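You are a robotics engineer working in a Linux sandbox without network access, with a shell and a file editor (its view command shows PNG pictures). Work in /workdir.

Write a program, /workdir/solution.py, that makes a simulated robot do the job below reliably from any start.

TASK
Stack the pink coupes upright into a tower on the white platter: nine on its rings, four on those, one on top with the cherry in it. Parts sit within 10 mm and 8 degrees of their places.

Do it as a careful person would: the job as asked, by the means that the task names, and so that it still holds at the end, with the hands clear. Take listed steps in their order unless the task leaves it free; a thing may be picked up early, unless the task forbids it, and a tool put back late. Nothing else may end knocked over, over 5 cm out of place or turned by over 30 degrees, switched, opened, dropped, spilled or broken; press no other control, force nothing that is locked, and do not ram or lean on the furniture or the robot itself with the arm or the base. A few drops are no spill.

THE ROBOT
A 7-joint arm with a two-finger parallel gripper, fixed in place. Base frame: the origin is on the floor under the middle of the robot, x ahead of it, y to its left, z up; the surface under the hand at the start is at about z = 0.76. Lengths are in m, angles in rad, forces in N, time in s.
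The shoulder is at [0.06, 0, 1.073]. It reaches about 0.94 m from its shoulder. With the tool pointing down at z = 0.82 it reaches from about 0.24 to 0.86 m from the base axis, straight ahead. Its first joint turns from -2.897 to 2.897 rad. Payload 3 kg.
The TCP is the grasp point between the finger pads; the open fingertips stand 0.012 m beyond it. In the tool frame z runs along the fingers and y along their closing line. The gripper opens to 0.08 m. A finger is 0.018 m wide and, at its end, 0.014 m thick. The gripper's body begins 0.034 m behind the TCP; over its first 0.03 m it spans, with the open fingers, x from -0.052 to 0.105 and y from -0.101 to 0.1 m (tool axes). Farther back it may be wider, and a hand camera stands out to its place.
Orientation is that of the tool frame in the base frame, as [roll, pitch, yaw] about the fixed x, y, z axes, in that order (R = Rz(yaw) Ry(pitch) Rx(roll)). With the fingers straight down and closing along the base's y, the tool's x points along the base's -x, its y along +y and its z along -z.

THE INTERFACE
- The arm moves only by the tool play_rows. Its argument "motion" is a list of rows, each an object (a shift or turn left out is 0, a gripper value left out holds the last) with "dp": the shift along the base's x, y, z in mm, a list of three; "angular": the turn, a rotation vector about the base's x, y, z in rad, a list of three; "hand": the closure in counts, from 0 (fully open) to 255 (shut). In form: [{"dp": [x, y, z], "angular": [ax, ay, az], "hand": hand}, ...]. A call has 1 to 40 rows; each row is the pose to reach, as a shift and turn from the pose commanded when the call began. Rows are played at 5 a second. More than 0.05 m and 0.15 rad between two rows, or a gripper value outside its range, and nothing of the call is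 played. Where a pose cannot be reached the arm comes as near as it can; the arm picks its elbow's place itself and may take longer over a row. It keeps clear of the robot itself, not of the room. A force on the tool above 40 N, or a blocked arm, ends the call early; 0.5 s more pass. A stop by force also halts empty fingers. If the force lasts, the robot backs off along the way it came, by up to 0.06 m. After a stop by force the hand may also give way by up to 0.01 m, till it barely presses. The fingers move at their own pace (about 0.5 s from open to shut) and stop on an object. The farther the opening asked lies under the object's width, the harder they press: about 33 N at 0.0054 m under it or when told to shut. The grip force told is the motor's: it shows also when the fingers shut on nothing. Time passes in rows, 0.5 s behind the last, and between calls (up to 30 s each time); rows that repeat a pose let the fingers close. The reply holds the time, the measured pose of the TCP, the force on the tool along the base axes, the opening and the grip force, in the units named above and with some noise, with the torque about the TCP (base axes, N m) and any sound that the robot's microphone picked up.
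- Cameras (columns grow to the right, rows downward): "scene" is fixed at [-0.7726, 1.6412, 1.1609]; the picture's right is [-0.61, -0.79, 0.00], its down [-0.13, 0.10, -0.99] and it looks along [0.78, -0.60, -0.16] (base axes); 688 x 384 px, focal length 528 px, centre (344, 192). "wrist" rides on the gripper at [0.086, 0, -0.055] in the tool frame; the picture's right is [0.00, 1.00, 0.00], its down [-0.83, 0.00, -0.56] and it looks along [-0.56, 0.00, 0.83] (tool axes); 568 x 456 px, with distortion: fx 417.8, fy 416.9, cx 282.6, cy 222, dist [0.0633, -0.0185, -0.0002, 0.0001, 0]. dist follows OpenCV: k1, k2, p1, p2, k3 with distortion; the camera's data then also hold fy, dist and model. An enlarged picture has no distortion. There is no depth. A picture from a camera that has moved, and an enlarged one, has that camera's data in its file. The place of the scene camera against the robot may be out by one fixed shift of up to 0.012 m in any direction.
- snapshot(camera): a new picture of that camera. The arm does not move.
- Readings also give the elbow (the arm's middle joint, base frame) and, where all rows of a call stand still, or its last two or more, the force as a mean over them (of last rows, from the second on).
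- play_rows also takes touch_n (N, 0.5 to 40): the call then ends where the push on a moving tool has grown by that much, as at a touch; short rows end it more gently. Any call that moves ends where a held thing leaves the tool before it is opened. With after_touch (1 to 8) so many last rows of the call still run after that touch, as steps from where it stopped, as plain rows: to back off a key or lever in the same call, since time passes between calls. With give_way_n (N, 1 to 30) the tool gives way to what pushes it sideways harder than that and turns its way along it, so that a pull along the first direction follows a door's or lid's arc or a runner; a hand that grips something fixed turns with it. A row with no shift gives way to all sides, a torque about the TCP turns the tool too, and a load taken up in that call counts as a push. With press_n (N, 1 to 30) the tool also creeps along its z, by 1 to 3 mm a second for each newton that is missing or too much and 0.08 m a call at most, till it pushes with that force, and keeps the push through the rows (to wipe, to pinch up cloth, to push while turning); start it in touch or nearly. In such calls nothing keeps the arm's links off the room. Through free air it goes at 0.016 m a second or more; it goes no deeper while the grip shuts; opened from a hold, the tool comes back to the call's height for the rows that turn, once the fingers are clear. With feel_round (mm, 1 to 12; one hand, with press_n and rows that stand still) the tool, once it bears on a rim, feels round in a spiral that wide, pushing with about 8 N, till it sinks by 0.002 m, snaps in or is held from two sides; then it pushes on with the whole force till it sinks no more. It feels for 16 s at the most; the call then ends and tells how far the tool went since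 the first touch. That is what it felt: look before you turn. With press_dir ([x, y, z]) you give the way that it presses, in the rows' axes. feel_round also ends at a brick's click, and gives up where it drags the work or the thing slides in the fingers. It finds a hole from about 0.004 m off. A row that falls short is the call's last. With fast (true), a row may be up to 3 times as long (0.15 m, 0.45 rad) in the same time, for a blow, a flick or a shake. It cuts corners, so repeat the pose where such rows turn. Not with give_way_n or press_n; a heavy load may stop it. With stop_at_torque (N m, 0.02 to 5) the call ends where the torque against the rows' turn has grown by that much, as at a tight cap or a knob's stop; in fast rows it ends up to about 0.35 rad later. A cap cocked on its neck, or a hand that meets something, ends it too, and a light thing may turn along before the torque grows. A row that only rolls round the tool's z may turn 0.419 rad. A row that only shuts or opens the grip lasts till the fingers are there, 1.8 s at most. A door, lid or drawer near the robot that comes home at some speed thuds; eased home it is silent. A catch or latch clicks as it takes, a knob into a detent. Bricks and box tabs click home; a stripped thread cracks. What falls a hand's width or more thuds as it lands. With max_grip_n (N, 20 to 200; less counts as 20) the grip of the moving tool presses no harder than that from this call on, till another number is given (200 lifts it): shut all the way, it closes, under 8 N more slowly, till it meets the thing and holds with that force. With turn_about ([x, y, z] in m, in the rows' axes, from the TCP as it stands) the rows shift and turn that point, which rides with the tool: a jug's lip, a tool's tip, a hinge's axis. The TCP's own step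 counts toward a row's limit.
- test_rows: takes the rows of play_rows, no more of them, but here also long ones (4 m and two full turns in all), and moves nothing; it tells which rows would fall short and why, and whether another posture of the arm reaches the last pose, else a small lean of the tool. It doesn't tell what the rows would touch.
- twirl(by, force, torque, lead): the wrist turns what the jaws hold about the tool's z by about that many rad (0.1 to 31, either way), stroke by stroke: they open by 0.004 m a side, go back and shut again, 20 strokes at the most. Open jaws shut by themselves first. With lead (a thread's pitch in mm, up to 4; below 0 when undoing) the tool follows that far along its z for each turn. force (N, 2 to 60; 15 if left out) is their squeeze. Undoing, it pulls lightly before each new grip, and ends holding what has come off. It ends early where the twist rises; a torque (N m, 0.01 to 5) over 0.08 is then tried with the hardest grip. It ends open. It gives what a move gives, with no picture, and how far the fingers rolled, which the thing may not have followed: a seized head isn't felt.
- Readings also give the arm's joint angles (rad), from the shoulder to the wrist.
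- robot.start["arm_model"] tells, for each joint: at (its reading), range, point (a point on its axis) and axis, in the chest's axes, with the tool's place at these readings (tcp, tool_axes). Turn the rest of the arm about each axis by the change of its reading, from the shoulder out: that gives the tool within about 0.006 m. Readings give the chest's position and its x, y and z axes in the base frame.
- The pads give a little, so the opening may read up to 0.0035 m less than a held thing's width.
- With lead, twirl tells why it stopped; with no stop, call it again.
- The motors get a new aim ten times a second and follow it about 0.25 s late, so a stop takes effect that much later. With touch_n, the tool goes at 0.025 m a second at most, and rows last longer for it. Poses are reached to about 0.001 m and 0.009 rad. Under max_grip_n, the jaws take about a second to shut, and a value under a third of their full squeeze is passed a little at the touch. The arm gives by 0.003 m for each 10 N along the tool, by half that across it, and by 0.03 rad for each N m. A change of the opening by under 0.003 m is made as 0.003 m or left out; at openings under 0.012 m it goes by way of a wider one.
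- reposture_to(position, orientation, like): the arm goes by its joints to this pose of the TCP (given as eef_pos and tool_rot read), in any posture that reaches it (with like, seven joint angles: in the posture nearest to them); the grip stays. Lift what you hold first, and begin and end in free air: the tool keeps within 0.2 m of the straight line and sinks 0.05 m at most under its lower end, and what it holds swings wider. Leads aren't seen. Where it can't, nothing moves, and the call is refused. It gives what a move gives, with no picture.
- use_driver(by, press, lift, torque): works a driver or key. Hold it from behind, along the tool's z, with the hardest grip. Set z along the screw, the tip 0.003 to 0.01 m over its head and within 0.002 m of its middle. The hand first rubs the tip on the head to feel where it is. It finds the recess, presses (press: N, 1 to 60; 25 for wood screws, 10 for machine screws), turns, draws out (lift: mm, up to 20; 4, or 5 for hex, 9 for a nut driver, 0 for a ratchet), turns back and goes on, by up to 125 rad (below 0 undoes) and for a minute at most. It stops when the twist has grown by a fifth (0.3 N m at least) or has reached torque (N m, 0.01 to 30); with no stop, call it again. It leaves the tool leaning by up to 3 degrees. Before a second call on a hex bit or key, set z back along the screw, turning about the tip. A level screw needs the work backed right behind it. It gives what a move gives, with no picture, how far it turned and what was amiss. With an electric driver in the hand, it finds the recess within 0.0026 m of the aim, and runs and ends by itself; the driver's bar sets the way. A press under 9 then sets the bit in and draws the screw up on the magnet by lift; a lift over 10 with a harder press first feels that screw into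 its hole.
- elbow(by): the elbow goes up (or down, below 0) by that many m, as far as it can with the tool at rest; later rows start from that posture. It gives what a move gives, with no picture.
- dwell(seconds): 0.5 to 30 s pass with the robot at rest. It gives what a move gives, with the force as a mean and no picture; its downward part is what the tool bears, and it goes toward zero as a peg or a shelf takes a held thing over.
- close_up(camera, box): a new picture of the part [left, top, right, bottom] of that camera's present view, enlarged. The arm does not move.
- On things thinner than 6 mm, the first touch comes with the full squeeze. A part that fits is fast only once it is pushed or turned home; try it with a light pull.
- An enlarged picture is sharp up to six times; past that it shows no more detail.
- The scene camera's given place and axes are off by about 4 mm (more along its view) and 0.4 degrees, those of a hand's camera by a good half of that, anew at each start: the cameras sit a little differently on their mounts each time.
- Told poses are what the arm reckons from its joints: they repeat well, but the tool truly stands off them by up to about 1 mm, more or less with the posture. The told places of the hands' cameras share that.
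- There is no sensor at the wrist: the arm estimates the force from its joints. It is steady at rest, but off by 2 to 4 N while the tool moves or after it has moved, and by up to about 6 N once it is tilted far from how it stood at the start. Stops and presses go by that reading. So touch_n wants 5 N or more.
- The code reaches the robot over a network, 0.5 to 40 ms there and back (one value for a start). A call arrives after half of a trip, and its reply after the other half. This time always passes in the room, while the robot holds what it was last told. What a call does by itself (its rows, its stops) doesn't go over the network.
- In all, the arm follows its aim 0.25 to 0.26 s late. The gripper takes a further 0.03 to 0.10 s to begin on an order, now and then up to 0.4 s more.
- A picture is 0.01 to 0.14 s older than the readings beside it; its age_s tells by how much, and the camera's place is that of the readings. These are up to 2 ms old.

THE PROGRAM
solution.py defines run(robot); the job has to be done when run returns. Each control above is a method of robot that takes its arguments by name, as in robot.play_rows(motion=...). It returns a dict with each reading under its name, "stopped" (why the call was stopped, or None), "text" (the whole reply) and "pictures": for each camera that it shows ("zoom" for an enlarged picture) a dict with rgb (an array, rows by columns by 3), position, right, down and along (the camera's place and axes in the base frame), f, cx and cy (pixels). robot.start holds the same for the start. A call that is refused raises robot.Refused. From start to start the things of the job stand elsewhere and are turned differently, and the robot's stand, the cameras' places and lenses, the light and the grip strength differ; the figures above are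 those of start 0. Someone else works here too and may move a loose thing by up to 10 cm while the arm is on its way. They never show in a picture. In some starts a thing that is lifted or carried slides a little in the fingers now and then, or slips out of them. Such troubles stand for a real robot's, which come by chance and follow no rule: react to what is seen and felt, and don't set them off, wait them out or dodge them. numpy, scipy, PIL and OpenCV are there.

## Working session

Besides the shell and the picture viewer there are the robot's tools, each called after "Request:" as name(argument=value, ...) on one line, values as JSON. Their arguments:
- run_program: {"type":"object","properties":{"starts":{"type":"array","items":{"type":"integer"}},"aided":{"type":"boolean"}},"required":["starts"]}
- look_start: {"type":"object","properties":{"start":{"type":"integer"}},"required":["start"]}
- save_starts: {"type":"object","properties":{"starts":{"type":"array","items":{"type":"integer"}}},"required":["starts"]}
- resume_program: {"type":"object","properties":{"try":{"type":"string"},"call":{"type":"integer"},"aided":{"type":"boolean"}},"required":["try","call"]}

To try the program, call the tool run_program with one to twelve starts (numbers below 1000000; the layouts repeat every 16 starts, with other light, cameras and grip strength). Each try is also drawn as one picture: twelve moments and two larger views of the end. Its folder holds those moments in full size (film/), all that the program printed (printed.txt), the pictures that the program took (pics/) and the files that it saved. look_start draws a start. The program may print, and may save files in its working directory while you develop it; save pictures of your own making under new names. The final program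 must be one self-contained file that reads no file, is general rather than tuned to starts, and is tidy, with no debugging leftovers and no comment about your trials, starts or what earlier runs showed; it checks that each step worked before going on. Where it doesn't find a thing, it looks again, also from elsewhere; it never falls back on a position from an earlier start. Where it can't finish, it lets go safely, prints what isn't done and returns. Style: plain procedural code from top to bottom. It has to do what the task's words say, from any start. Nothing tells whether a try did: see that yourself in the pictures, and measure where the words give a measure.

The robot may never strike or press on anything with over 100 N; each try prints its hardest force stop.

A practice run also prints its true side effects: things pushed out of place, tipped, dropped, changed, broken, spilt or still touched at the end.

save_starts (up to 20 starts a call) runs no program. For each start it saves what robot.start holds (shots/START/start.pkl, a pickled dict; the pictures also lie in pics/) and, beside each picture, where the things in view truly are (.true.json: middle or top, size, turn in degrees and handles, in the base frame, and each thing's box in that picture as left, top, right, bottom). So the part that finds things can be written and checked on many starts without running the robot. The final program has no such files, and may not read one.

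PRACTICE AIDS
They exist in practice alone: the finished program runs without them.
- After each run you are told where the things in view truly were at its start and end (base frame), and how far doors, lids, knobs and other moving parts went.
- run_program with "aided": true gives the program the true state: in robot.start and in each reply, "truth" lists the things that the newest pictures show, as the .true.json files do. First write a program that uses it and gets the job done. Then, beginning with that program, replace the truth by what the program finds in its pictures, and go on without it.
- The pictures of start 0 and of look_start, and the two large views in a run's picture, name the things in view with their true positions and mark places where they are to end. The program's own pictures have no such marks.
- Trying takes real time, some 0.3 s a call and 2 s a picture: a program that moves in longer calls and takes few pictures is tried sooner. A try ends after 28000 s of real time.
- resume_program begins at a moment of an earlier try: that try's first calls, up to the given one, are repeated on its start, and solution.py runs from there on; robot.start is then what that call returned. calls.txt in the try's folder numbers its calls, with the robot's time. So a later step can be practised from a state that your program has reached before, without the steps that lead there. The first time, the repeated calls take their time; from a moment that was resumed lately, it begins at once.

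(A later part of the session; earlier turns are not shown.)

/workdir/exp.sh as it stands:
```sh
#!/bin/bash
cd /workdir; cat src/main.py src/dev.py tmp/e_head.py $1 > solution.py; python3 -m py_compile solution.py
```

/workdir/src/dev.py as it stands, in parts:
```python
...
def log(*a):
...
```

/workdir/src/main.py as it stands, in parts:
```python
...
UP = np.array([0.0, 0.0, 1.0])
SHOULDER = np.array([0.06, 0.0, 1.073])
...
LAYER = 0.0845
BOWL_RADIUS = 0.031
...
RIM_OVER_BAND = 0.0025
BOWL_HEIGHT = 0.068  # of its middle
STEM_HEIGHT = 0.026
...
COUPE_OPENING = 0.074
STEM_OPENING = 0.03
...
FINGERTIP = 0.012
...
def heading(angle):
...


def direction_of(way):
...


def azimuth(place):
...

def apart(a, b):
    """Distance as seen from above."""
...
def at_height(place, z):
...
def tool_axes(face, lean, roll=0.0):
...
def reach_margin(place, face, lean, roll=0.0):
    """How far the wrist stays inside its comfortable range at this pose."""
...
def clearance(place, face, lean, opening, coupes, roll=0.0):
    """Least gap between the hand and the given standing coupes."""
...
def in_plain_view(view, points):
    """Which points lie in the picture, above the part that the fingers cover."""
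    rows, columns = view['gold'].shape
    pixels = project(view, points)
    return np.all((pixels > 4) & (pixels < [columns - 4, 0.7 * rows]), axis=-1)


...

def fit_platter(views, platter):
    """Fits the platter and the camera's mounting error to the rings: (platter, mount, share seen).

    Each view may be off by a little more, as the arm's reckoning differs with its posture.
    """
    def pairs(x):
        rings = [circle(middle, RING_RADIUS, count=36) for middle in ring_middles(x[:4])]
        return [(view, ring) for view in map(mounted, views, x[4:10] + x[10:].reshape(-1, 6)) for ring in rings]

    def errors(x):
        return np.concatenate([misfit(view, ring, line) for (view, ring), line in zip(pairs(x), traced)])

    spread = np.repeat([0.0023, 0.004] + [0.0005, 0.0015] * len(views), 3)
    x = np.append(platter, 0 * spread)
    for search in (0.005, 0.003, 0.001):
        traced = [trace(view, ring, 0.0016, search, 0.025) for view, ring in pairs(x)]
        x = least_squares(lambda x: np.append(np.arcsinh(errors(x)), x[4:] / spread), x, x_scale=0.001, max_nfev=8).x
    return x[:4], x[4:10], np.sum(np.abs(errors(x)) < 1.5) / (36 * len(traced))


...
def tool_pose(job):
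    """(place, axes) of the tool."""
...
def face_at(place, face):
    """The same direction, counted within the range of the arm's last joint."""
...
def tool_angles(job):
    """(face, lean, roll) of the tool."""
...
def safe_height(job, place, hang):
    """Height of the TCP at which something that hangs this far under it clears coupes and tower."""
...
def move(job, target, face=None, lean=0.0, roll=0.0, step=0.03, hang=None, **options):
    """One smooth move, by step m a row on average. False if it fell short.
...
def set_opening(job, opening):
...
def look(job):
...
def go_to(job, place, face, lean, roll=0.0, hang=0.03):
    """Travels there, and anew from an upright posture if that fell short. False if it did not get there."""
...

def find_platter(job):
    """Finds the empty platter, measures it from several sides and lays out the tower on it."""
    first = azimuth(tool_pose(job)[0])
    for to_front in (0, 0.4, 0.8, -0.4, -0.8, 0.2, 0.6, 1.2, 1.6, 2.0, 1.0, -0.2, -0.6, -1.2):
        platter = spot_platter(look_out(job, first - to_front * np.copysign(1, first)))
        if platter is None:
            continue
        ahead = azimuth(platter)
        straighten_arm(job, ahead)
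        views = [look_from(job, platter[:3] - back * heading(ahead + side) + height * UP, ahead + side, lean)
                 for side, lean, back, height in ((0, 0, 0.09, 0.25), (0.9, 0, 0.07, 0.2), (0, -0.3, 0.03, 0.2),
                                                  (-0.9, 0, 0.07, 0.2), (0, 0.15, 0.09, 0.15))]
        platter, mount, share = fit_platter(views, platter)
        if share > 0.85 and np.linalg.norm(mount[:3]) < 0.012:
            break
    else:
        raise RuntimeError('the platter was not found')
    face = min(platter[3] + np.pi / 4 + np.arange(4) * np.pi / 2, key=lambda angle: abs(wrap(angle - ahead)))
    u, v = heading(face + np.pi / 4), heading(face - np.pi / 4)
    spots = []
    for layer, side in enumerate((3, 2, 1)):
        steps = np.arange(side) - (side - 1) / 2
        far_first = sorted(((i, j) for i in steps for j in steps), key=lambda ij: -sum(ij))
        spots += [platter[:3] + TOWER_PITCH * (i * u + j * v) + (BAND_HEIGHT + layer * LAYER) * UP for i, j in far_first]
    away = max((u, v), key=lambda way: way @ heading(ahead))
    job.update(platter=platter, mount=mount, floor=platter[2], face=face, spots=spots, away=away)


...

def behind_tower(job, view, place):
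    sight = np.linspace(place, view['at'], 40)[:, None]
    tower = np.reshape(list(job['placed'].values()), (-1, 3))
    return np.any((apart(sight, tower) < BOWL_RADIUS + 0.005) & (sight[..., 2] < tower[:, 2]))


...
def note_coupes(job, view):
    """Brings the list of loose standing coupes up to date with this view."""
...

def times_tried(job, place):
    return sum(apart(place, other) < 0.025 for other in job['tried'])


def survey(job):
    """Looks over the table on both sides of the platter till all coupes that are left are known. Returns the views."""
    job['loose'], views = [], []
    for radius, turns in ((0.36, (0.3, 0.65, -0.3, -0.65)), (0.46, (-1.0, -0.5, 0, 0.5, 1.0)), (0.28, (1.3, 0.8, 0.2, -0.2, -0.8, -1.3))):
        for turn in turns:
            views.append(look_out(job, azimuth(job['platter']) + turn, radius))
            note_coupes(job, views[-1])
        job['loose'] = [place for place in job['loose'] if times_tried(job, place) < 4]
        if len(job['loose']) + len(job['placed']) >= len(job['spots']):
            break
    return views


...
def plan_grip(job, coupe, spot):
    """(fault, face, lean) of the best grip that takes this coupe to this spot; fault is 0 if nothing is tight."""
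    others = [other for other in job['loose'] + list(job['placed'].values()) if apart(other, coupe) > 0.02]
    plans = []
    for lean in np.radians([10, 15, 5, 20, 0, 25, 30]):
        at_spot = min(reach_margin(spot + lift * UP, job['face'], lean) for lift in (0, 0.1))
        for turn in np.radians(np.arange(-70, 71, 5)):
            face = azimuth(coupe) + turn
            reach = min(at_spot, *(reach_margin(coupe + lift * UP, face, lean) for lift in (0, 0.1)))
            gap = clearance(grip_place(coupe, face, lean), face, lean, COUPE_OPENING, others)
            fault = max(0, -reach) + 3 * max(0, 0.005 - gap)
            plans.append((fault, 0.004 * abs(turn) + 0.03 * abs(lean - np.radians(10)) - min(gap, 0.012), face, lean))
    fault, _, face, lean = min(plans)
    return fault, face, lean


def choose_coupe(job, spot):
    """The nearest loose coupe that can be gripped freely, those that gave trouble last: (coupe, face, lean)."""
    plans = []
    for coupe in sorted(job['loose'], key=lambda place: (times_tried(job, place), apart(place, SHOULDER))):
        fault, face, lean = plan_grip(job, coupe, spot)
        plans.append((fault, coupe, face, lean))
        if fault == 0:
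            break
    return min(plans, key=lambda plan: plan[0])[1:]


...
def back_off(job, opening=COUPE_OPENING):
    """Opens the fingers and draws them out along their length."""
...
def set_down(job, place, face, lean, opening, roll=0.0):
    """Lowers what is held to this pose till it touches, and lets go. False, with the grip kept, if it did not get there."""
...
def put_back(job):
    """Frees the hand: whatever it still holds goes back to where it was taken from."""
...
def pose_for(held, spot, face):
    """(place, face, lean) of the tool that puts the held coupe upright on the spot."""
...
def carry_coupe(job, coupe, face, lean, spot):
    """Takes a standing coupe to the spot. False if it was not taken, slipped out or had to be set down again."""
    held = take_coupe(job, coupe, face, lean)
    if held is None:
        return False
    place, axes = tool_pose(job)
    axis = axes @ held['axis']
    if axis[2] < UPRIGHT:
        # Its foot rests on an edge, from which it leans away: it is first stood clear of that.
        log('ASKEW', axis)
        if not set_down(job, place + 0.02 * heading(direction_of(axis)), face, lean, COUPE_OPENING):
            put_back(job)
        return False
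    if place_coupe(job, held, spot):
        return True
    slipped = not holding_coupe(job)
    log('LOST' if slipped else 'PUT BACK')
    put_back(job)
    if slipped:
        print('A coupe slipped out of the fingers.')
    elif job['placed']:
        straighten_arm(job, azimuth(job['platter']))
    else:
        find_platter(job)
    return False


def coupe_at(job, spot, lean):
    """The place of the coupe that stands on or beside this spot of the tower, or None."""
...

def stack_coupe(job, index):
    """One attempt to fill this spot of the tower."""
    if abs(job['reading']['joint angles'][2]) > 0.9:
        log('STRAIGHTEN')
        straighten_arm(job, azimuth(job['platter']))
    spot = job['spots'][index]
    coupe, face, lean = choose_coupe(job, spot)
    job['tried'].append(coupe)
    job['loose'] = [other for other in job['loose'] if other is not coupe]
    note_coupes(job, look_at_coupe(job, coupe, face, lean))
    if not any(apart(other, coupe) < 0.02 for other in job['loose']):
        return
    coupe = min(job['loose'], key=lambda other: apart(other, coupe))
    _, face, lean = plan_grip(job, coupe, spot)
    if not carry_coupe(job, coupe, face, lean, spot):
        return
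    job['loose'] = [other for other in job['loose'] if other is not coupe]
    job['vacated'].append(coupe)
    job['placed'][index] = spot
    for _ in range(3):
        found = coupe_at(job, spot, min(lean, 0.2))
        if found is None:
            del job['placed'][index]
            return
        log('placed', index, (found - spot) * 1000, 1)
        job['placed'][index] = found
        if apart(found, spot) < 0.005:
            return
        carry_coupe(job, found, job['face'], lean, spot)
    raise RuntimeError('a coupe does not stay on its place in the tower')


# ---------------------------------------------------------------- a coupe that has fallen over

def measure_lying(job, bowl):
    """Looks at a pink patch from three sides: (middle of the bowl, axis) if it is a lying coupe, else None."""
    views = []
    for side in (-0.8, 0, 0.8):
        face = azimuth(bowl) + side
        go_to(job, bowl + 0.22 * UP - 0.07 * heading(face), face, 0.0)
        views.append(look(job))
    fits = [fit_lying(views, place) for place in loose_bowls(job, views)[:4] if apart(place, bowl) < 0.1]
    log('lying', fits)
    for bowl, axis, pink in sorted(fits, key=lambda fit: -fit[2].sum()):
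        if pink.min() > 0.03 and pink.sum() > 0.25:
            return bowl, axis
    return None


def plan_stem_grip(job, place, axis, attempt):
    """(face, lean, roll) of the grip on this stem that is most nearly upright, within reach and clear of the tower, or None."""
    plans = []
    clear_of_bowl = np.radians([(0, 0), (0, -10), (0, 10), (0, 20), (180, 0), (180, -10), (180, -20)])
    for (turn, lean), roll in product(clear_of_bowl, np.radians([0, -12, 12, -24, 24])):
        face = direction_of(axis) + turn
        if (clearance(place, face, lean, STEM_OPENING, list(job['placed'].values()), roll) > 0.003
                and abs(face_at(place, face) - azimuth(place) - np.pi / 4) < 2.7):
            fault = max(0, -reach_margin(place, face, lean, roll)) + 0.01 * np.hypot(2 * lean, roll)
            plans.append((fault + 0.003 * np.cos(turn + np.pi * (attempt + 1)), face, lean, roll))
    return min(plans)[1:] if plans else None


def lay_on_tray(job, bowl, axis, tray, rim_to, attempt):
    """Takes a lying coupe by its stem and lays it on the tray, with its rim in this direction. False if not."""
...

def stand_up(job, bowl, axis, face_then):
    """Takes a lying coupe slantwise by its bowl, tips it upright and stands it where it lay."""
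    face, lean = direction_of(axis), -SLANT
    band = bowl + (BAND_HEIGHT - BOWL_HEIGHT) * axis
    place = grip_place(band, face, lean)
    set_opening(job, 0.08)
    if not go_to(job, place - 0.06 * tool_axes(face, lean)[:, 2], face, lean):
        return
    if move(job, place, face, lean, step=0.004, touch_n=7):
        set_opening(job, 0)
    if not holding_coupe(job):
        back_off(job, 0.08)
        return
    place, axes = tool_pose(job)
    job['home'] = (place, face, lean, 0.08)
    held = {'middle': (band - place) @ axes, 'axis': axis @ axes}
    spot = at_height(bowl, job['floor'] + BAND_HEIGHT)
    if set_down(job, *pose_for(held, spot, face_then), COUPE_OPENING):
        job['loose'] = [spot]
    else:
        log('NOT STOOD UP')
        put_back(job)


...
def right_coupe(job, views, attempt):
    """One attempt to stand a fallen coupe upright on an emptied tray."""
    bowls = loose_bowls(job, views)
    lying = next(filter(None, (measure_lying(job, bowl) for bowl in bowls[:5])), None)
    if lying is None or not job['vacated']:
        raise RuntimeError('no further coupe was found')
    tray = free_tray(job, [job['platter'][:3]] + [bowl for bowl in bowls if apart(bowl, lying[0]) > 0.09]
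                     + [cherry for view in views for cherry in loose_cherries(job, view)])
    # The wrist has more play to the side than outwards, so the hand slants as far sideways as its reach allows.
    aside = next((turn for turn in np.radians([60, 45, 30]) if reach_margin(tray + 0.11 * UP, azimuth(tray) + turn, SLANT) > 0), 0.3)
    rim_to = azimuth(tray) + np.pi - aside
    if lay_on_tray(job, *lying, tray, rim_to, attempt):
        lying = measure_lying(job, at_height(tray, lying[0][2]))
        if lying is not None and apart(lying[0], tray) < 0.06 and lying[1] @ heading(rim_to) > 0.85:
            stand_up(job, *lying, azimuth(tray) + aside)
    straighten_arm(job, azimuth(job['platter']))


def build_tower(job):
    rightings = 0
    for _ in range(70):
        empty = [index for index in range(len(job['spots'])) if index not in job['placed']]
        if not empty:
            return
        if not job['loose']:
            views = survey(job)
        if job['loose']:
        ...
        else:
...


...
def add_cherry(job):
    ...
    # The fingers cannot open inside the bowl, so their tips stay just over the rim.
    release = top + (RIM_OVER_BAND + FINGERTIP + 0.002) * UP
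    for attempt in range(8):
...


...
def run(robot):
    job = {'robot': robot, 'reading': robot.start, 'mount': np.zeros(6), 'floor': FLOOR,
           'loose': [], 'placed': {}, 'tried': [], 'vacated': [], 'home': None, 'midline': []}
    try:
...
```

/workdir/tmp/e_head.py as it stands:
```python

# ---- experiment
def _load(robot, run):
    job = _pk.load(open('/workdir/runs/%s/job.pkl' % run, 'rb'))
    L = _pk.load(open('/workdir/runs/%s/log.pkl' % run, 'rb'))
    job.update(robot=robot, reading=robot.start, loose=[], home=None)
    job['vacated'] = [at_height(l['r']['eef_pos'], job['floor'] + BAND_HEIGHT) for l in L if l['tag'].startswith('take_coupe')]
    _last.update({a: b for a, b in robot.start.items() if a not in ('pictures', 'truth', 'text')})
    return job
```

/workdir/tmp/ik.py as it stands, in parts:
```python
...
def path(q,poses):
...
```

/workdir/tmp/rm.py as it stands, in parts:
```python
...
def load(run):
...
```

View /workdir/tmp/a.png

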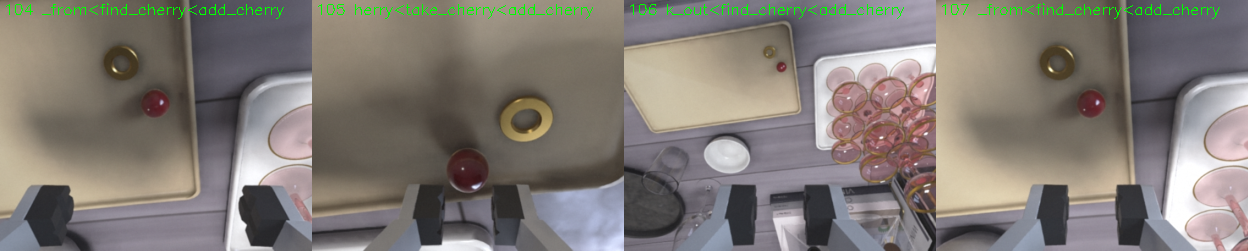

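```bash
cd /workdir && cp src/main.py src/main_v4.py && python3 - <<'EOF'
s = open('src/main.py').read()
def rep(a, b, n=1):
    global s
    assert s.count(a) == n, (a, s.count(a))
    s = s.replace(a, b)

# floor by touch
rep('''def fit_platter(views, platter):
    """Fits the platter and the camera's mounting error to the rings: (platter, mount, share seen).

    Each view may be off by a little more, as the arm's reckoning differs with its posture.
    """''', '''def fit_platter(views, platter, height_doubt):
    """Fits the platter and the camera's mounting error to the rings: (platter, mount, share seen).

    Each view may be off by a little more, as the arm's reckoning differs with its posture.
    """''')
rep('''    spread = np.repeat([0.0023, 0.004] + [0.0005, 0.0015] * len(views), 3)
    x = np.append(platter, 0 * spread)
''', '''    doubt = np.append([1, 1, height_doubt, 1], np.repeat([0.0023, 0.004] + [0.0005, 0.0015] * len(views), 3))
    x = guess = np.append(platter, 0 * doubt[4:])
''')
rep('''x[4:] / spread), x, x_scale''', '''(x - guess) / doubt), x, x_scale''')
rep('''def find_platter(job):''', '''def feel_floor(job, place):
    """The height of the surface seen at this place, by a light touch of the fingertips."""
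    place = place + FINGERTIP * UP
    set_opening(job, 0.02)
    for _ in range(3):
        if go_to(job, place + 0.012 * UP, azimuth(place), 0.0):
            move(job, place - 0.01 * UP, step=0.001, touch_n=8)
            felt = tool_pose(job)[0][2]
            log('felt', (felt - place[2]) * 1000, felt - FINGERTIP)
            if job['reading']['stopped'] and abs(felt - place[2]) < 0.007:
                return felt - FINGERTIP
    raise RuntimeError('the platter was not felt where it was seen')


def find_platter(job):''')
rep('''fit_platter(views, platter)
        if share''', '''fit_platter(views, platter, 0.05)
        if share''')
rep('''        raise RuntimeError('the platter was not found')
''', '''        raise RuntimeError('the platter was not found')
    platter[2] = feel_floor(job, platter[:3])
    platter, mount, _ = fit_platter(views, platter, 0.0002)
''')
rep('''(RIM_OVER_BAND + FINGERTIP + 0.002) * UP''', '''(RIM_OVER_BAND + FINGERTIP + 0.0035) * UP''')

# wider survey
rep('0.7 * rows', '0.75 * rows')
rep('''    job['loose'], views = [], []
    for radius, turns in ((0.36, (0.3, 0.65, -0.3, -0.65)), (0.46, (-1.0,''', '''    job['loose'], views = [], []
    set_opening(job, COUPE_OPENING)
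    for radius, turns in ((0.36, (0.3, 0.65, -0.3, -0.65)), (0.54, (-1.0,''')

# slips near the platter
rep('''def behind_tower(job, view, place):
    sight = np.linspace(place, view['at'], 40)[:, None]
    tower = np.reshape(list(job['placed'].values()), (-1, 3))
    return np.any((apart(sight, tower) < BOWL_RADIUS + 0.005) & (sight[..., 2] < tower[:, 2]))
''', '''def standing(job):
    return job['loose'] + list(job['placed'].values())


def behind_coupes(job, view, place):
    sight = np.linspace(place, view['at'], 40)[:, None]
    coupes = np.reshape(standing(job), (-1, 3))
    return np.any((apart(sight, coupes) < BOWL_RADIUS + 0.005) & (sight[..., 2] < coupes[:, 2]))
''')
rep('behind_tower(', 'behind_coupes(', 2)
rep('''for other in job['loose'] + list(job['placed'].values()) if''', '''for other in standing(job) if''')
rep('''    """The nearest loose coupe that can be gripped freely, those that gave trouble last: (coupe, face, lean)."""
    plans = []
    for coupe in sorted(job['loose'], key=lambda place: (times_tried(job, place), apart(place, SHOULDER))):
''', '''    """The next loose coupe that can be gripped freely: (coupe, face, lean).

    One on the platter comes first, then the nearest, and those that gave trouble last.
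    """
    def rank(place):
        return times_tried(job, place) - 3 * (apart(place, job['platter'][:3]) < 0.15), apart(place, SHOULDER)

    plans = []
    for coupe in sorted(job['loose'], key=rank):
''')
rep('''    log('LOST' if slipped else 'PUT BACK')
    put_back(job)
    if slipped:
''', '''    log('LOST' if slipped else 'PUT BACK')
    if slipped and apart(tool_pose(job)[0], job['platter'][:3]) < 0.2:
        job['vacated'].append(coupe)
        job['fell'] = at_height(tool_pose(job)[0], job['floor'] + BOWL_RADIUS)
    put_back(job)
    if slipped:
''')
rep('''def stack_coupe(job, index):''', '''def settle_coupe(job, index):
    """Checks the coupe on this spot and sets it right if need be. If it is not there, the spot counts as empty."""
    spot = job['spots'][index]
    lean = plan_grip(job, spot, spot)[2]
    for _ in range(3):
        found = coupe_at(job, spot, min(lean, 0.2))
        if found is None:
            del job['placed'][index]
            return
        log('placed', index, (found - spot) * 1000, 1)
        job['placed'][index] = found
        if apart(found, spot) < 0.005:
            return
        carry_coupe(job, found, job['face'], lean, spot)
    raise RuntimeError('a coupe does not stay on its place in the tower')


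def stack_coupe(job, index):''')
a = s.index("    job['placed'][index] = spot\n"); b = s.index('# ---------------------------------------------------------------- a coupe that has fallen over')
s = s[:a] + "    job['placed'][index] = spot\n    settle_coupe(job, index)\n\n\n" + s[b:]
rep('''STEM_OPENING, list(job['placed'].values()), roll) > 0.003''', '''STEM_OPENING, standing(job), roll) > 0.003''')
rep('within reach and clear of the tower, or None', 'within reach and clear of other coupes, or None')
rep('''        views.append(look(job))
    fits =''', '''        views.append(look(job))
        note_coupes(job, views[-1])
    fits =''')
rep('''def build_tower(job):
    rightings = 0
    for _ in range(70):
''', '''def clear_platter(job):
    """After a coupe has fallen near the platter: checks the tower's top layer, and lays the coupe aside if it lies there."""
    fell, job['fell'] = job['fell'], None
    top = max((coupe[2] for coupe in job['placed'].values()), default=0)
    for index in [index for index, coupe in job['placed'].items() if coupe[2] > top - LAYER / 2]:
        settle_coupe(job, index)

    def room(option):
        place, rim_to = option
        stem = at_height(place + (STEM_HEIGHT - BOWL_HEIGHT) * heading(rim_to), job['floor'] + BOWL_RADIUS)
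        return min(clearance(stem, rim_to + turn, 0.0, STEM_OPENING, standing(job)) for turn in (0, np.pi))

    for attempt in range(3):
        lying = measure_lying(job, fell)
        if lying is None or apart(lying[0], job['platter'][:3]) > 0.2:
            return
        fell = lying[0]
        option = max(product(job['vacated'], np.arange(12) * np.pi / 6), key=room)
        log('aside', option, room(option))
        if room(option) < 0 or lay_on_tray(job, *lying, *option, attempt):
            return


def build_tower(job):
    rightings = 0
    for _ in range(70):
        if job['fell'] is not None:
            clear_platter(job)
''')
rep("""'home': None, 'midline': []}""", """'home': None, 'fell': None, 'midline': []}""")
open('src/main.py', 'w').write(s)
EOF
python3 -m pyflakes src/main.py 2>/dev/null; python3 -m py_compile src/main.py; sed -n '/^def free_tray/,/^def clear_platter/p' src/main.py | head -5
python3 - <<'EOF'
import sys; sys.path.insert(0,'/workdir/tmp'); sys.path.insert(0,'/workdir/src')
import os; os.chdir('/workdir')
import numpy as np, pickle, main as m
from itertools import product
# room for laying a coupe aside after k coupes have been taken
for s in (100, 102, 105, 106, 111):
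    j = pickle.load(open(f'runs/024_start{s}/job.pkl','rb'))
    V = j['vacated']; out = []
    for k in range(1, 9):
        st = V[k:] + j['spots'][:k-1]
        def room(o):
            stem = m.at_height(o[0] - .042 * m.heading(o[1]), .796)
            return min(m.clearance(stem, o[1] + t, 0, .03, st) for t in (0, np.pi))
        out.append(round(1000 * max(map(room, product(V[:k], np.arange(12) * np.pi / 6)))))
    print(s, out)
EOF
```

```text
def free_tray(job, in_the_way):
    """The middle of the emptied tray that lies farthest from these things."""
    vacated = np.array(job['vacated'])
    left = np.cross(job['away'], vacated - job['platter'][:3])[:, 2] > 0
    middles = [vacated[side].mean(0) for side in (left, ~left) if side.any()]
100 [0, 4, 29, 29, 29, 86, 122, 117]
102 [3, 10, 10, 10, 24, 24, 45, 45]
105 [-12, 0, 15, 17, 88, 83, 83, 122]
106 [-6, 0, 24, 24, 25, 45, 45, 131]
111 [5, 12, 30, 46, 68, 68, 108, 343]
```

```bash
cd /workdir && python3 - <<'EOF'
s = open('src/main.py').read()
def rep(a, b, n=1):
    global s
    assert s.count(a) == n, (a, s.count(a))
    s = s.replace(a, b)

rep('''def times_tried(job, place):''', '''def near_platter(job, place, distance):
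    return apart(place, job['platter'][:3]) < distance


def times_tried(job, place):''')
rep('''3 * (apart(place, job['platter'][:3]) < 0.15)''', '''3 * near_platter(job, place, 0.15)''')
rep('''    if held is None:
        return False
    place, axes = tool_pose(job)
    axis = axes @ held['axis']
''', '''    if held is None:
        return False
    job['loose'] = [other for other in job['loose'] if other is not coupe]
    if not near_platter(job, coupe, 0.15):
        job['vacated'].append(coupe)
    place, axes = tool_pose(job)
    axis = axes @ held['axis']
''')
rep('''    if slipped and apart(tool_pose(job)[0], job['platter'][:3]) < 0.2:
        job['vacated'].append(coupe)
''', '''    if slipped and near_platter(job, tool_pose(job)[0], 0.22):
''')
rep('''    if not carry_coupe(job, coupe, face, lean, spot):
        return
    job['loose'] = [other for other in job['loose'] if other is not coupe]
    job['vacated'].append(coupe)
    job['placed'][index] = spot
    settle_coupe(job, index)
''', '''    if carry_coupe(job, coupe, face, lean, spot):
        job['placed'][index] = spot
        settle_coupe(job, index)
''')
a = s.index('def plan_stem_grip'); b = s.index('def stand_up')
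s = s[:a] + '''def stem_room(job, place, face, lean, roll=0.0):
    """The gap that a grip on a lying coupe leaves to the standing ones; none if the wrist cannot turn so far."""
    if abs(face_at(place, face) - azimuth(place) - np.pi / 4) > 2.7:
        return 0.0
    return clearance(place, face, lean, STEM_OPENING, standing(job), roll)


def plan_stem_grip(job, stem, axis, attempt):
    """(face, lean, roll) of the most nearly upright grip on this stem that has room and is within reach, or None."""
    plans = []
    clear_of_bowl = np.radians([(0, 0), (0, -10), (0, 10), (0, 20), (180, 0), (180, -10), (180, -20)])
    for (turn, lean), roll in product(clear_of_bowl, np.radians([0, -12, 12, -24, 24])):
        face = direction_of(axis) + turn
        if stem_room(job, stem, face, lean, roll) > 0.003:
            fault = max(0, -reach_margin(stem, face, lean, roll)) + 0.01 * np.hypot(2 * lean, roll)
            plans.append((fault - 0.003 * np.cos(turn + np.pi * attempt), face, lean, roll))
    return min(plans)[1:] if plans else None


def lay_on_tray(job, bowl, axis, beds, attempt):
    """Takes a lying coupe by its stem and lays it on the roomiest bed: (place of bowl, direction of rim). False if not."""
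    stem = bowl + (STEM_HEIGHT - BOWL_HEIGHT) * axis
    angles = plan_stem_grip(job, stem, axis, attempt)
    if angles is None or not beds:
        return False
    face, lean, roll = angles
    poses = [(at_height(place + (STEM_HEIGHT - BOWL_HEIGHT) * heading(rim_to), job['floor'] + BOWL_RADIUS),
              face - direction_of(axis) + rim_to, lean) for place, rim_to in beds]
    bed = max(poses, key=lambda pose: min(stem_room(job, *pose), reach_margin(*pose) + 0.025))
    log('bed', bed, stem_room(job, *bed))
    if stem_room(job, *bed) < 0.003:
        return False
    fingers = tool_axes(*angles)[:, 2]
    set_opening(job, STEM_OPENING)
    if not go_to(job, stem - 0.064 * fingers, *angles) or not move(job, stem - 0.004 * fingers, *angles, step=0.004, touch_n=7):
        return False
    set_opening(job, 0)
    log('stem', job['reading']['gripper_width'], job['reading']['grasp_force'], np.degrees(angles))
    if not 0.002 < job['reading']['gripper_width'] < 0.014:
        back_off(job, STEM_OPENING)
        return False
    job['home'] = (tool_pose(job)[0], face, lean, STEM_OPENING, roll)
    if set_down(job, *bed, STEM_OPENING):
        return True
    put_back(job)
    return False


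''' + s[b:]
rep('''lay_on_tray(job, *lying, tray, rim_to, attempt):''', '''lay_on_tray(job, *lying, [(tray, rim_to)], attempt):''')
a = s.index('def clear_platter'); b = s.index('def build_tower')
s = s[:a] + '''def clear_platter(job):
    """After a coupe has fallen near the platter: lays it aside if it lies there, and checks the tower's top layer."""
    beds = [(place, direction_of(place - other)) for place, other in product(job['vacated'], repeat=2)
            if 0.06 < apart(place, other) < 0.14]
    top = max((coupe[2] for coupe in job['placed'].values()), default=0)
    for index in [index for index, coupe in job['placed'].items() if coupe[2] > top - LAYER / 2]:
        settle_coupe(job, index)
    for attempt in range(3):
        lying = measure_lying(job, job['fell'])
        if lying is None or not near_platter(job, lying[0], 0.2):
            job['fell'] = None
            return
        job['fell'] = lying[0]
        lay_on_tray(job, *lying, beds, attempt)


''' + s[b:]
rep('''lays it aside if it lies there, and checks the tower's top layer.''', '''checks the tower's top layer, and lays the coupe aside if it lies there.''')
open('src/main.py', 'w').write(s)
EOF
python3 -m py_compile src/main.py
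cat > tmp/e11.py <<'EOF'
# practice only: drops coupes on the way in, near the platter, to exercise the clearing
_place = place_coupe
_cnt = [0]
def place_coupe(job, held, spot):
    rs = np.random.RandomState(int(job['robot'].start['joint angles'][0] * 1000) % 1000 + 2000)
    _cnt[0] += 1
    if _cnt[0] == rs.randint(3, 12):
        p, _ = tool_pose(job)
        place, face, lean = pose_for(held, spot, job['face'])
        way = at_height(place - p, 0); d = np.linalg.norm(way)
        for back in np.arange(0, 0.3, 0.01):
            q = p + way / d * (d - back)
            if all(apart(q, c) > 0.07 for c in job['placed'].values()): break
        q = q - way / d * rs.uniform(0, 0.06)
        go_to(job, at_height(q, safe_height(job, q, 0.08)), face + rs.uniform(-.5, .5), lean, hang=0.08)
        move(job, at_height(q, 0.95), tool_angles(job)[0], lean + rs.choice([-0.3, 0.25]), step=0.01)
        set_opening(job, 0.08)
        log('TEST DROP', _cnt[0], q - job['platter'][:3])
        return False
    return _place(job, held, spot)
EOF
./exp.sh tmp/e11.py
```

```text
(no output)
```

Request:
run_program(starts=[100,101,105,106,108,110], aided=true)

```text
start 100: the program ran to its end; ended at 1107 s after 633 calls; force stops 0; side effects: none; picture: runs/026_start100/film.png
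truly, at the start (base frame, m): white platter middle [0.559, -0.304, 0.767], turned -135.0 degrees; pink coupe glass middle [0.764, 0.142, 0.807], turned -138.0 degrees; pink coupe glass middle [0.698, 0.083, 0.807], turned -138.0 degrees; pink coupe glass middle [0.633, 0.024, 0.807], turned -138.0 degrees; pink coupe glass middle [0.567, -0.034, 0.807], turned -138.0 degrees; pink coupe glass middle [0.819, 0.062, 0.807], turned 169.0 degrees; pink coupe glass middle [0.696, -0.047, 0.807], turned -138.0 degrees; pink coupe glass middle [0.631, -0.106, 0.807], turned -138.0 degrees; pink coupe glass middle [0.234, -0.384, 0.807], turned -135.0 degrees; pink coupe glass middle [0.172, -0.446, 0.807], turned -135.0 degrees; pink coupe glass middle [0.11, -0.508, 0.807], turned -135.0 degrees; pink coupe glass middle [0.342, -0.366, 0.807], turned 158.0 degrees; pink coupe glass middle [0.302, -0.452, 0.807], turned -135.0 degrees; pink coupe glass middle [0.24, -0.514, 0.807], turned -135.0 degrees; pink coupe glass middle [0.177, -0.576, 0.807], turned -135.0 degrees; cocktail cherry middle [0.296, -0.322, 0.776], turned -135.0 degrees
truly, at the end (base frame, m): white platter middle [0.558, -0.305, 0.767], turned -135.0 degrees; pink coupe glass middle [0.56, -0.258, 0.892], turned -150.0 degrees; pink coupe glass middle [0.559, -0.351, 0.892], turned -146.0 degrees; pink coupe glass middle [0.513, -0.258, 0.807], turned -140.0 degrees; pink coupe glass middle [0.559, -0.398, 0.807], turned -134.0 degrees; pink coupe glass middle [0.514, -0.304, 0.892], turned 165.0 degrees; pink coupe glass middle [0.607, -0.305, 0.892], turned -134.0 degrees; pink coupe glass middle [0.466, -0.305, 0.807], turned -129.0 degrees; pink coupe glass middle [0.653, -0.305, 0.807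], turned -55.0 degrees; pink coupe glass middle [0.608, -0.351, 0.807], turned -54.0 degrees; pink coupe glass middle [0.562, -0.306, 0.807], turned -51.0 degrees; pink coupe glass middle [0.607, -0.258, 0.807], turned -150.0 degrees; pink coupe glass middle [0.561, -0.212, 0.807], turned -53.0 degrees; pink coupe glass middle [0.514, -0.351, 0.807], turned -55.0 degrees; pink coupe glass middle [0.56, -0.304, 0.976], turned -77.0 degrees; cocktail cherry middle [0.561, -0.303, 1.0], turned -112.0 degrees
A coupe slipped out of the fingers.
The tower stands, with the cherry in the top coupe.

start 101: the program ran to its end; ended at 3062 s after 1607 calls; force stops 0; side effects: none; picture: runs/026_start101/film.png
truly, at the start (base frame, m): white platter middle [0.368, 0.553, 0.767], turned -47.0 degrees; pink coupe glass middle [-0.074, 0.763, 0.807], turned -45.0 degrees; pink coupe glass middle [-0.012, 0.701, 0.807], turned -45.0 degrees; pink coupe glass middle [0.05, 0.639, 0.807], turned -45.0 degrees; pink coupe glass middle [0.127, 0.573, 0.807], turned -98.0 degrees; pink coupe glass middle [0.056, 0.769, 0.807], turned -45.0 degrees; pink coupe glass middle [0.118, 0.706, 0.807], turned -45.0 degrees; pink coupe glass middle [0.19, 0.654, 0.807], turned -105.0 degrees; pink coupe glass middle [0.455, 0.234, 0.807], turned -45.0 degrees; pink coupe glass middle [0.517, 0.172, 0.807], turned -45.0 degrees; pink coupe glass middle [0.579, 0.11, 0.807], turned -45.0 degrees; pink coupe glass middle [0.448, 0.353, 0.807], turned -170.0 degrees; pink coupe glass middle [0.523, 0.302, 0.807], turned -45.0 degrees; pink coupe glass middle [0.585, 0.24, 0.807], turned -45.0 degrees; pink coupe glass middle [0.647, 0.177, 0.807], turned -45.0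 degrees; cocktail cherry middle [0.392, 0.296, 0.776], turned -45.0 degrees
truly, at the end (base frame, m): white platter middle [0.368, 0.553, 0.767], turned -47.0 degrees; pink coupe glass middle [-0.076, 0.752, 0.807], turned -42.0 degrees; pink coupe glass middle [-0.031, 0.708, 0.807], turned -37.0 degrees; pink coupe glass middle [0.048, 0.634, 0.807], turned -45.0 degrees; pink coupe glass middle [0.275, 0.556, 0.807], turned -93.0 degrees; pink coupe glass middle [0.052, 0.758, 0.807], turned -45.0 degrees; pink coupe glass middle [0.119, 0.695, 0.807], turned -50.0 degrees; pink coupe glass middle [0.179, 0.641, 0.807], turned -107.0 degrees; pink coupe glass middle [0.371, 0.646, 0.807], turned 33.0 degrees; pink coupe glass middle [0.462, 0.551, 0.807], turned 31.0 degrees; pink coupe glass middle [0.323, 0.603, 0.807], turned 32.0 degrees; pink coupe glass middle [0.417, 0.598, 0.807], turned -105.0 degrees; pink coupe glass middle [0.367, 0.554, 0.807], turned 35.0 degrees; pink coupe glass middle [0.417, 0.51, 0.807], turned 59.0 degrees; pink coupe glass middle [0.646, 0.177, 0.807], turned -45.0 degrees; cocktail cherry middle [0.392, 0.296, 0.776], turned -45.0 degrees
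A coupe slipped out of the fingers.
A coupe slipped out of the fingers.
A coupe slipped out of the fingers.
A coupe slipped out of the fingers.
A coupe slipped out of the fingers.
A coupe slipped out of the fingers.
Not done: too many attempts failed. 6 of 14 coupes are stacked, and the cherry is not in the top one.

start 105: the program ran to its end; ended at 664 s after 399 calls; force stops 0; side effects: none; picture: runs/026_start105/film.png
truly, at the start (base frame, m): white platter middle [0.516, 0.559, 0.767], turned -45.0 degrees; pink coupe glass middle [0.072, 0.764, 0.807], turned -41.0 degrees; pink coupe glass middle [0.138, 0.706, 0.807], turned -41.0 degrees; pink coupe glass middle [0.204, 0.648, 0.807], turned -41.0 degrees; pink coupe glass middle [0.27, 0.589, 0.807], turned -41.0 degrees; pink coupe glass middle [0.196, 0.789, 0.807], turned 50.0 degrees; pink coupe glass middle [0.267, 0.72, 0.807], turned -41.0 degrees; pink coupe glass middle [0.333, 0.661, 0.807], turned -41.0 degrees; pink coupe glass middle [0.588, 0.232, 0.807], turned 53.0 degrees; pink coupe glass middle [0.654, 0.156, 0.807], turned -41.0 degrees; pink coupe glass middle [0.72, 0.098, 0.807], turned -41.0 degrees; pink coupe glass middle [0.585, 0.345, 0.807], turned -41.0 degrees; pink coupe glass middle [0.651, 0.287, 0.807], turned -41.0 degrees; pink coupe glass middle [0.717, 0.228, 0.807], turned -41.0 degrees; pink coupe glass middle [0.784, 0.17, 0.807], turned -41.0 degrees; cocktail cherry middle [0.55, 0.294, 0.775], turned 101.0 degrees
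truly, at the end (base frame, m): white platter middle [0.516, 0.559, 0.767], turned -45.0 degrees; pink coupe glass middle [0.517, 0.514, 0.892], turned -41.0 degrees; pink coupe glass middle [0.515, 0.467, 0.807], turned -36.0 degrees; pink coupe glass middle [0.423, 0.56, 0.807], turned -34.0 degrees; pink coupe glass middle [0.471, 0.607, 0.807], turned -37.0 degrees; pink coupe glass middle [0.517, 0.559, 0.976], turned 59.0 degrees; pink coupe glass middle [0.47, 0.56, 0.892], turned -25.0 degrees; pink coupe glass middle [0.517, 0.607, 0.892], turned -35.0 degrees; pink coupe glass middle [0.517, 0.654, 0.807], turned 119.0 degrees; pink coupe glass middle [0.564, 0.607, 0.807], turned 34.0 degrees; pink coupe glass middle [0.563, 0.513, 0.807], turned 40.0 degrees; pink coupe glass middle [0.611, 0.56, 0.807], turned 35.0 degrees; pink coupe glass middle [0.517, 0.562, 0.807], turned 38.0 degrees; pink coupe glass middle [0.469, 0.515, 0.807], turned 126.0 degrees; pink coupe glass middle [0.563, 0.561, 0.892], turned 35.0 degrees; cocktail cherry middle [0.516, 0.561, 1.0], turned 120.0 degrees
A coupe slipped out of the fingers.
The tower stands, with the cherry in the top coupe.

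start 106: the program ran to its end; ended at 667 s after 396 calls; force stops 0; side effects: none; picture: runs/026_start106/film.png
truly, at the start (base frame, m): white platter middle [0.36, 0.5, 0.767], turned -45.0 degrees; pink coupe glass middle [-0.084, 0.708, 0.807], turned -45.0 degrees; pink coupe glass middle [-0.022, 0.645, 0.807], turned -45.0 degrees; pink coupe glass middle [0.04, 0.583, 0.807], turned -45.0 degrees; pink coupe glass middle [0.112, 0.507, 0.807], turned 67.0 degrees; pink coupe glass middle [0.059, 0.725, 0.807], turned -17.0 degrees; pink coupe glass middle [0.109, 0.65, 0.807], turned -45.0 degrees; pink coupe glass middle [0.191, 0.588, 0.807], turned 37.0 degrees; pink coupe glass middle [0.454, 0.156, 0.807], turned -49.0 degrees; pink coupe glass middle [0.511, 0.09, 0.807], turned -49.0 degrees; pink coupe glass middle [0.569, 0.024, 0.807], turned -49.0 degrees; pink coupe glass middle [0.484, 0.293, 0.807], turned -58.0 degrees; pink coupe glass middle [0.526, 0.22, 0.807], turned -49.0 degrees; pink coupe glass middle [0.584, 0.153, 0.807], turned -49.0 degrees; pink coupe glass middle [0.642, 0.087, 0.807], turned -49.0 degrees; cocktail cherry middle [0.411, 0.237, 0.775], turned -112.0 degrees
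truly, at the end (base frame, m): white platter middle [0.36, 0.5, 0.767], turned -45.0 degrees; pink coupe glass middle [0.361, 0.453, 0.892], turned -57.0 degrees; pink coupe glass middle [0.408, 0.501, 0.892], turned -52.0 degrees; pink coupe glass middle [0.314, 0.453, 0.807], turned -47.0 degrees; pink coupe glass middle [0.453, 0.501, 0.807], turned 74.0 degrees; pink coupe glass middle [0.36, 0.501, 0.976], turned -16.0 degrees; pink coupe glass middle [0.313, 0.5, 0.892], turned -41.0 degrees; pink coupe glass middle [0.36, 0.546, 0.892], turned 50.0 degrees; pink coupe glass middle [0.406, 0.547, 0.807], turned 23.0 degrees; pink coupe glass middle [0.358, 0.593, 0.807], turned 70.0 degrees; pink coupe glass middle [0.314, 0.546, 0.807], turned 62.0 degrees; pink coupe glass middle [0.266, 0.5, 0.807], turned -2.0 degrees; pink coupe glass middle [0.36, 0.5, 0.807], turned 51.0 degrees; pink coupe glass middle [0.407, 0.454, 0.807], turned 35.0 degrees; pink coupe glass middle [0.36, 0.408, 0.807], turned 33.0 degrees; cocktail cherry middle [0.359, 0.502, 1.0], turned -86.0 degrees
A coupe slipped out of the fingers.
The tower stands, with the cherry in the top coupe.

start 108: the program ran to its end; ended at 863 s after 489 calls; force stops 0; side effects: none; picture: runs/026_start108/film.png
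truly, at the start (base frame, m): white platter middle [0.348, 0.532, 0.767], turned 139.0 degrees; pink coupe glass middle [-0.075, 0.763, 0.807], turned -45.0 degrees; pink coupe glass middle [-0.012, 0.701, 0.807], turned -45.0 degrees; pink coupe glass middle [0.05, 0.639, 0.807], turned -45.0 degrees; pink coupe glass middle [0.112, 0.576, 0.807], turned -45.0 degrees; pink coupe glass middle [-0.003, 0.816, 0.807], turned -175.0 degrees; pink coupe glass middle [0.118, 0.706, 0.807], turned -45.0 degrees; pink coupe glass middle [0.18, 0.623, 0.807], turned 61.0 degrees; pink coupe glass middle [0.455, 0.234, 0.807], turned -45.0 degrees; pink coupe glass middle [0.508, 0.155, 0.807], turned -45.0 degrees; pink coupe glass middle [0.579, 0.11, 0.807], turned -45.0 degrees; pink coupe glass middle [0.46, 0.364, 0.807], turned -45.0 degrees; pink coupe glass middle [0.522, 0.302, 0.807], turned -45.0 degrees; pink coupe glass middle [0.585, 0.24, 0.807], turned -45.0 degrees; pink coupe glass middle [0.647, 0.178, 0.807], turned -45.0 degrees; cocktail cherry middle [0.392, 0.296, 0.776], turned -45.0 degrees
truly, at the end (base frame, m): white platter middle [0.348, 0.532, 0.767], turned 139.0 degrees; pink coupe glass middle [0.302, 0.529, 0.892], turned -40.0 degrees; pink coupe glass middle [0.346, 0.58, 0.892], turned -47.0 degrees; pink coupe glass middle [0.357, 0.439, 0.807], turned -42.0 degrees; pink coupe glass middle [0.256, 0.526, 0.807], turned -31.0 degrees; pink coupe glass middle [0.353, 0.486, 0.892], turned -175.0 degrees; pink coupe glass middle [0.395, 0.535, 0.892], turned -36.0 degrees; pink coupe glass middle [0.306, 0.483, 0.807], turned 77.0 degrees; pink coupe glass middle [0.442, 0.54, 0.807], turned 13.0 degrees; pink coupe glass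 middle [0.343, 0.627, 0.807], turned 36.0 degrees; pink coupe glass middle [0.392, 0.583, 0.807], turned 38.0 degrees; pink coupe glass middle [0.299, 0.575, 0.807], turned -28.0 degrees; pink coupe glass middle [0.349, 0.534, 0.807], turned 42.0 degrees; pink coupe glass middle [0.348, 0.533, 0.976], turned -159.0 degrees; pink coupe glass middle [0.399, 0.491, 0.807], turned 32.0 degrees; cocktail cherry middle [0.347, 0.533, 1.0], turned -40.0 degrees
A coupe slipped out of the fingers.
The tower stands, with the cherry in the top coupe.

start 110: the program ran to its end; ended at 814 s after 463 calls; force stops 0; side effects: none; picture: runs/026_start110/film.png
truly, at the start (base frame, m): white platter middle [0.342, 0.598, 0.767], turned -41.0 degrees; pink coupe glass middle [-0.085, 0.828, 0.807], turned -44.0 degrees; pink coupe glass middle [-0.021, 0.767, 0.807], turned -44.0 degrees; pink coupe glass middle [0.042, 0.706, 0.807], turned -44.0 degrees; pink coupe glass middle [0.106, 0.645, 0.807], turned -44.0 degrees; pink coupe glass middle [0.036, 0.83, 0.807], turned 49.0 degrees; pink coupe glass middle [0.109, 0.776, 0.807], turned -44.0 degrees; pink coupe glass middle [0.191, 0.712, 0.807], turned 160.0 degrees; pink coupe glass middle [0.474, 0.307, 0.807], turned 43.0 degrees; pink coupe glass middle [0.517, 0.243, 0.807], turned -45.0 degrees; pink coupe glass middle [0.579, 0.181, 0.807], turned -45.0 degrees; pink coupe glass middle [0.46, 0.435, 0.807], turned -45.0 degrees; pink coupe glass middle [0.522, 0.373, 0.807], turned -45.0 degrees; pink coupe glass middle [0.597, 0.317, 0.807], turned 130.0 degrees; pink coupe glass middle [0.647, 0.248, 0.807], turned -45.0 degrees; cocktail cherry middle [0.41, 0.372, 0.775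], turned 45.0 degrees
truly, at the end (base frame, m): white platter middle [0.342, 0.598, 0.767], turned -41.0 degrees; pink coupe glass middle [0.345, 0.551, 0.892], turned -50.0 degrees; pink coupe glass middle [0.342, 0.599, 0.976], turned -56.0 degrees; pink coupe glass middle [0.348, 0.505, 0.807], turned -42.0 degrees; pink coupe glass middle [0.299, 0.548, 0.807], turned -37.0 degrees; pink coupe glass middle [0.295, 0.596, 0.892], turned 51.0 degrees; pink coupe glass middle [0.389, 0.602, 0.892], turned -37.0 degrees; pink coupe glass middle [0.339, 0.645, 0.892], turned 174.0 degrees; pink coupe glass middle [0.336, 0.692, 0.807], turned 61.0 degrees; pink coupe glass middle [0.386, 0.649, 0.807], turned 41.0 degrees; pink coupe glass middle [0.293, 0.643, 0.807], turned 30.0 degrees; pink coupe glass middle [0.343, 0.599, 0.807], turned 0.0 degrees; pink coupe glass middle [0.436, 0.604, 0.807], turned 20.0 degrees; pink coupe glass middle [0.249, 0.593, 0.807], turned -131.0 degrees; pink coupe glass middle [0.391, 0.555, 0.807], turned 26.0 degrees; cocktail cherry middle [0.342, 0.6, 1.0], turned 48.0 degrees
A coupe slipped out of the fingers.
The tower stands, with the cherry in the top coupe.
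```

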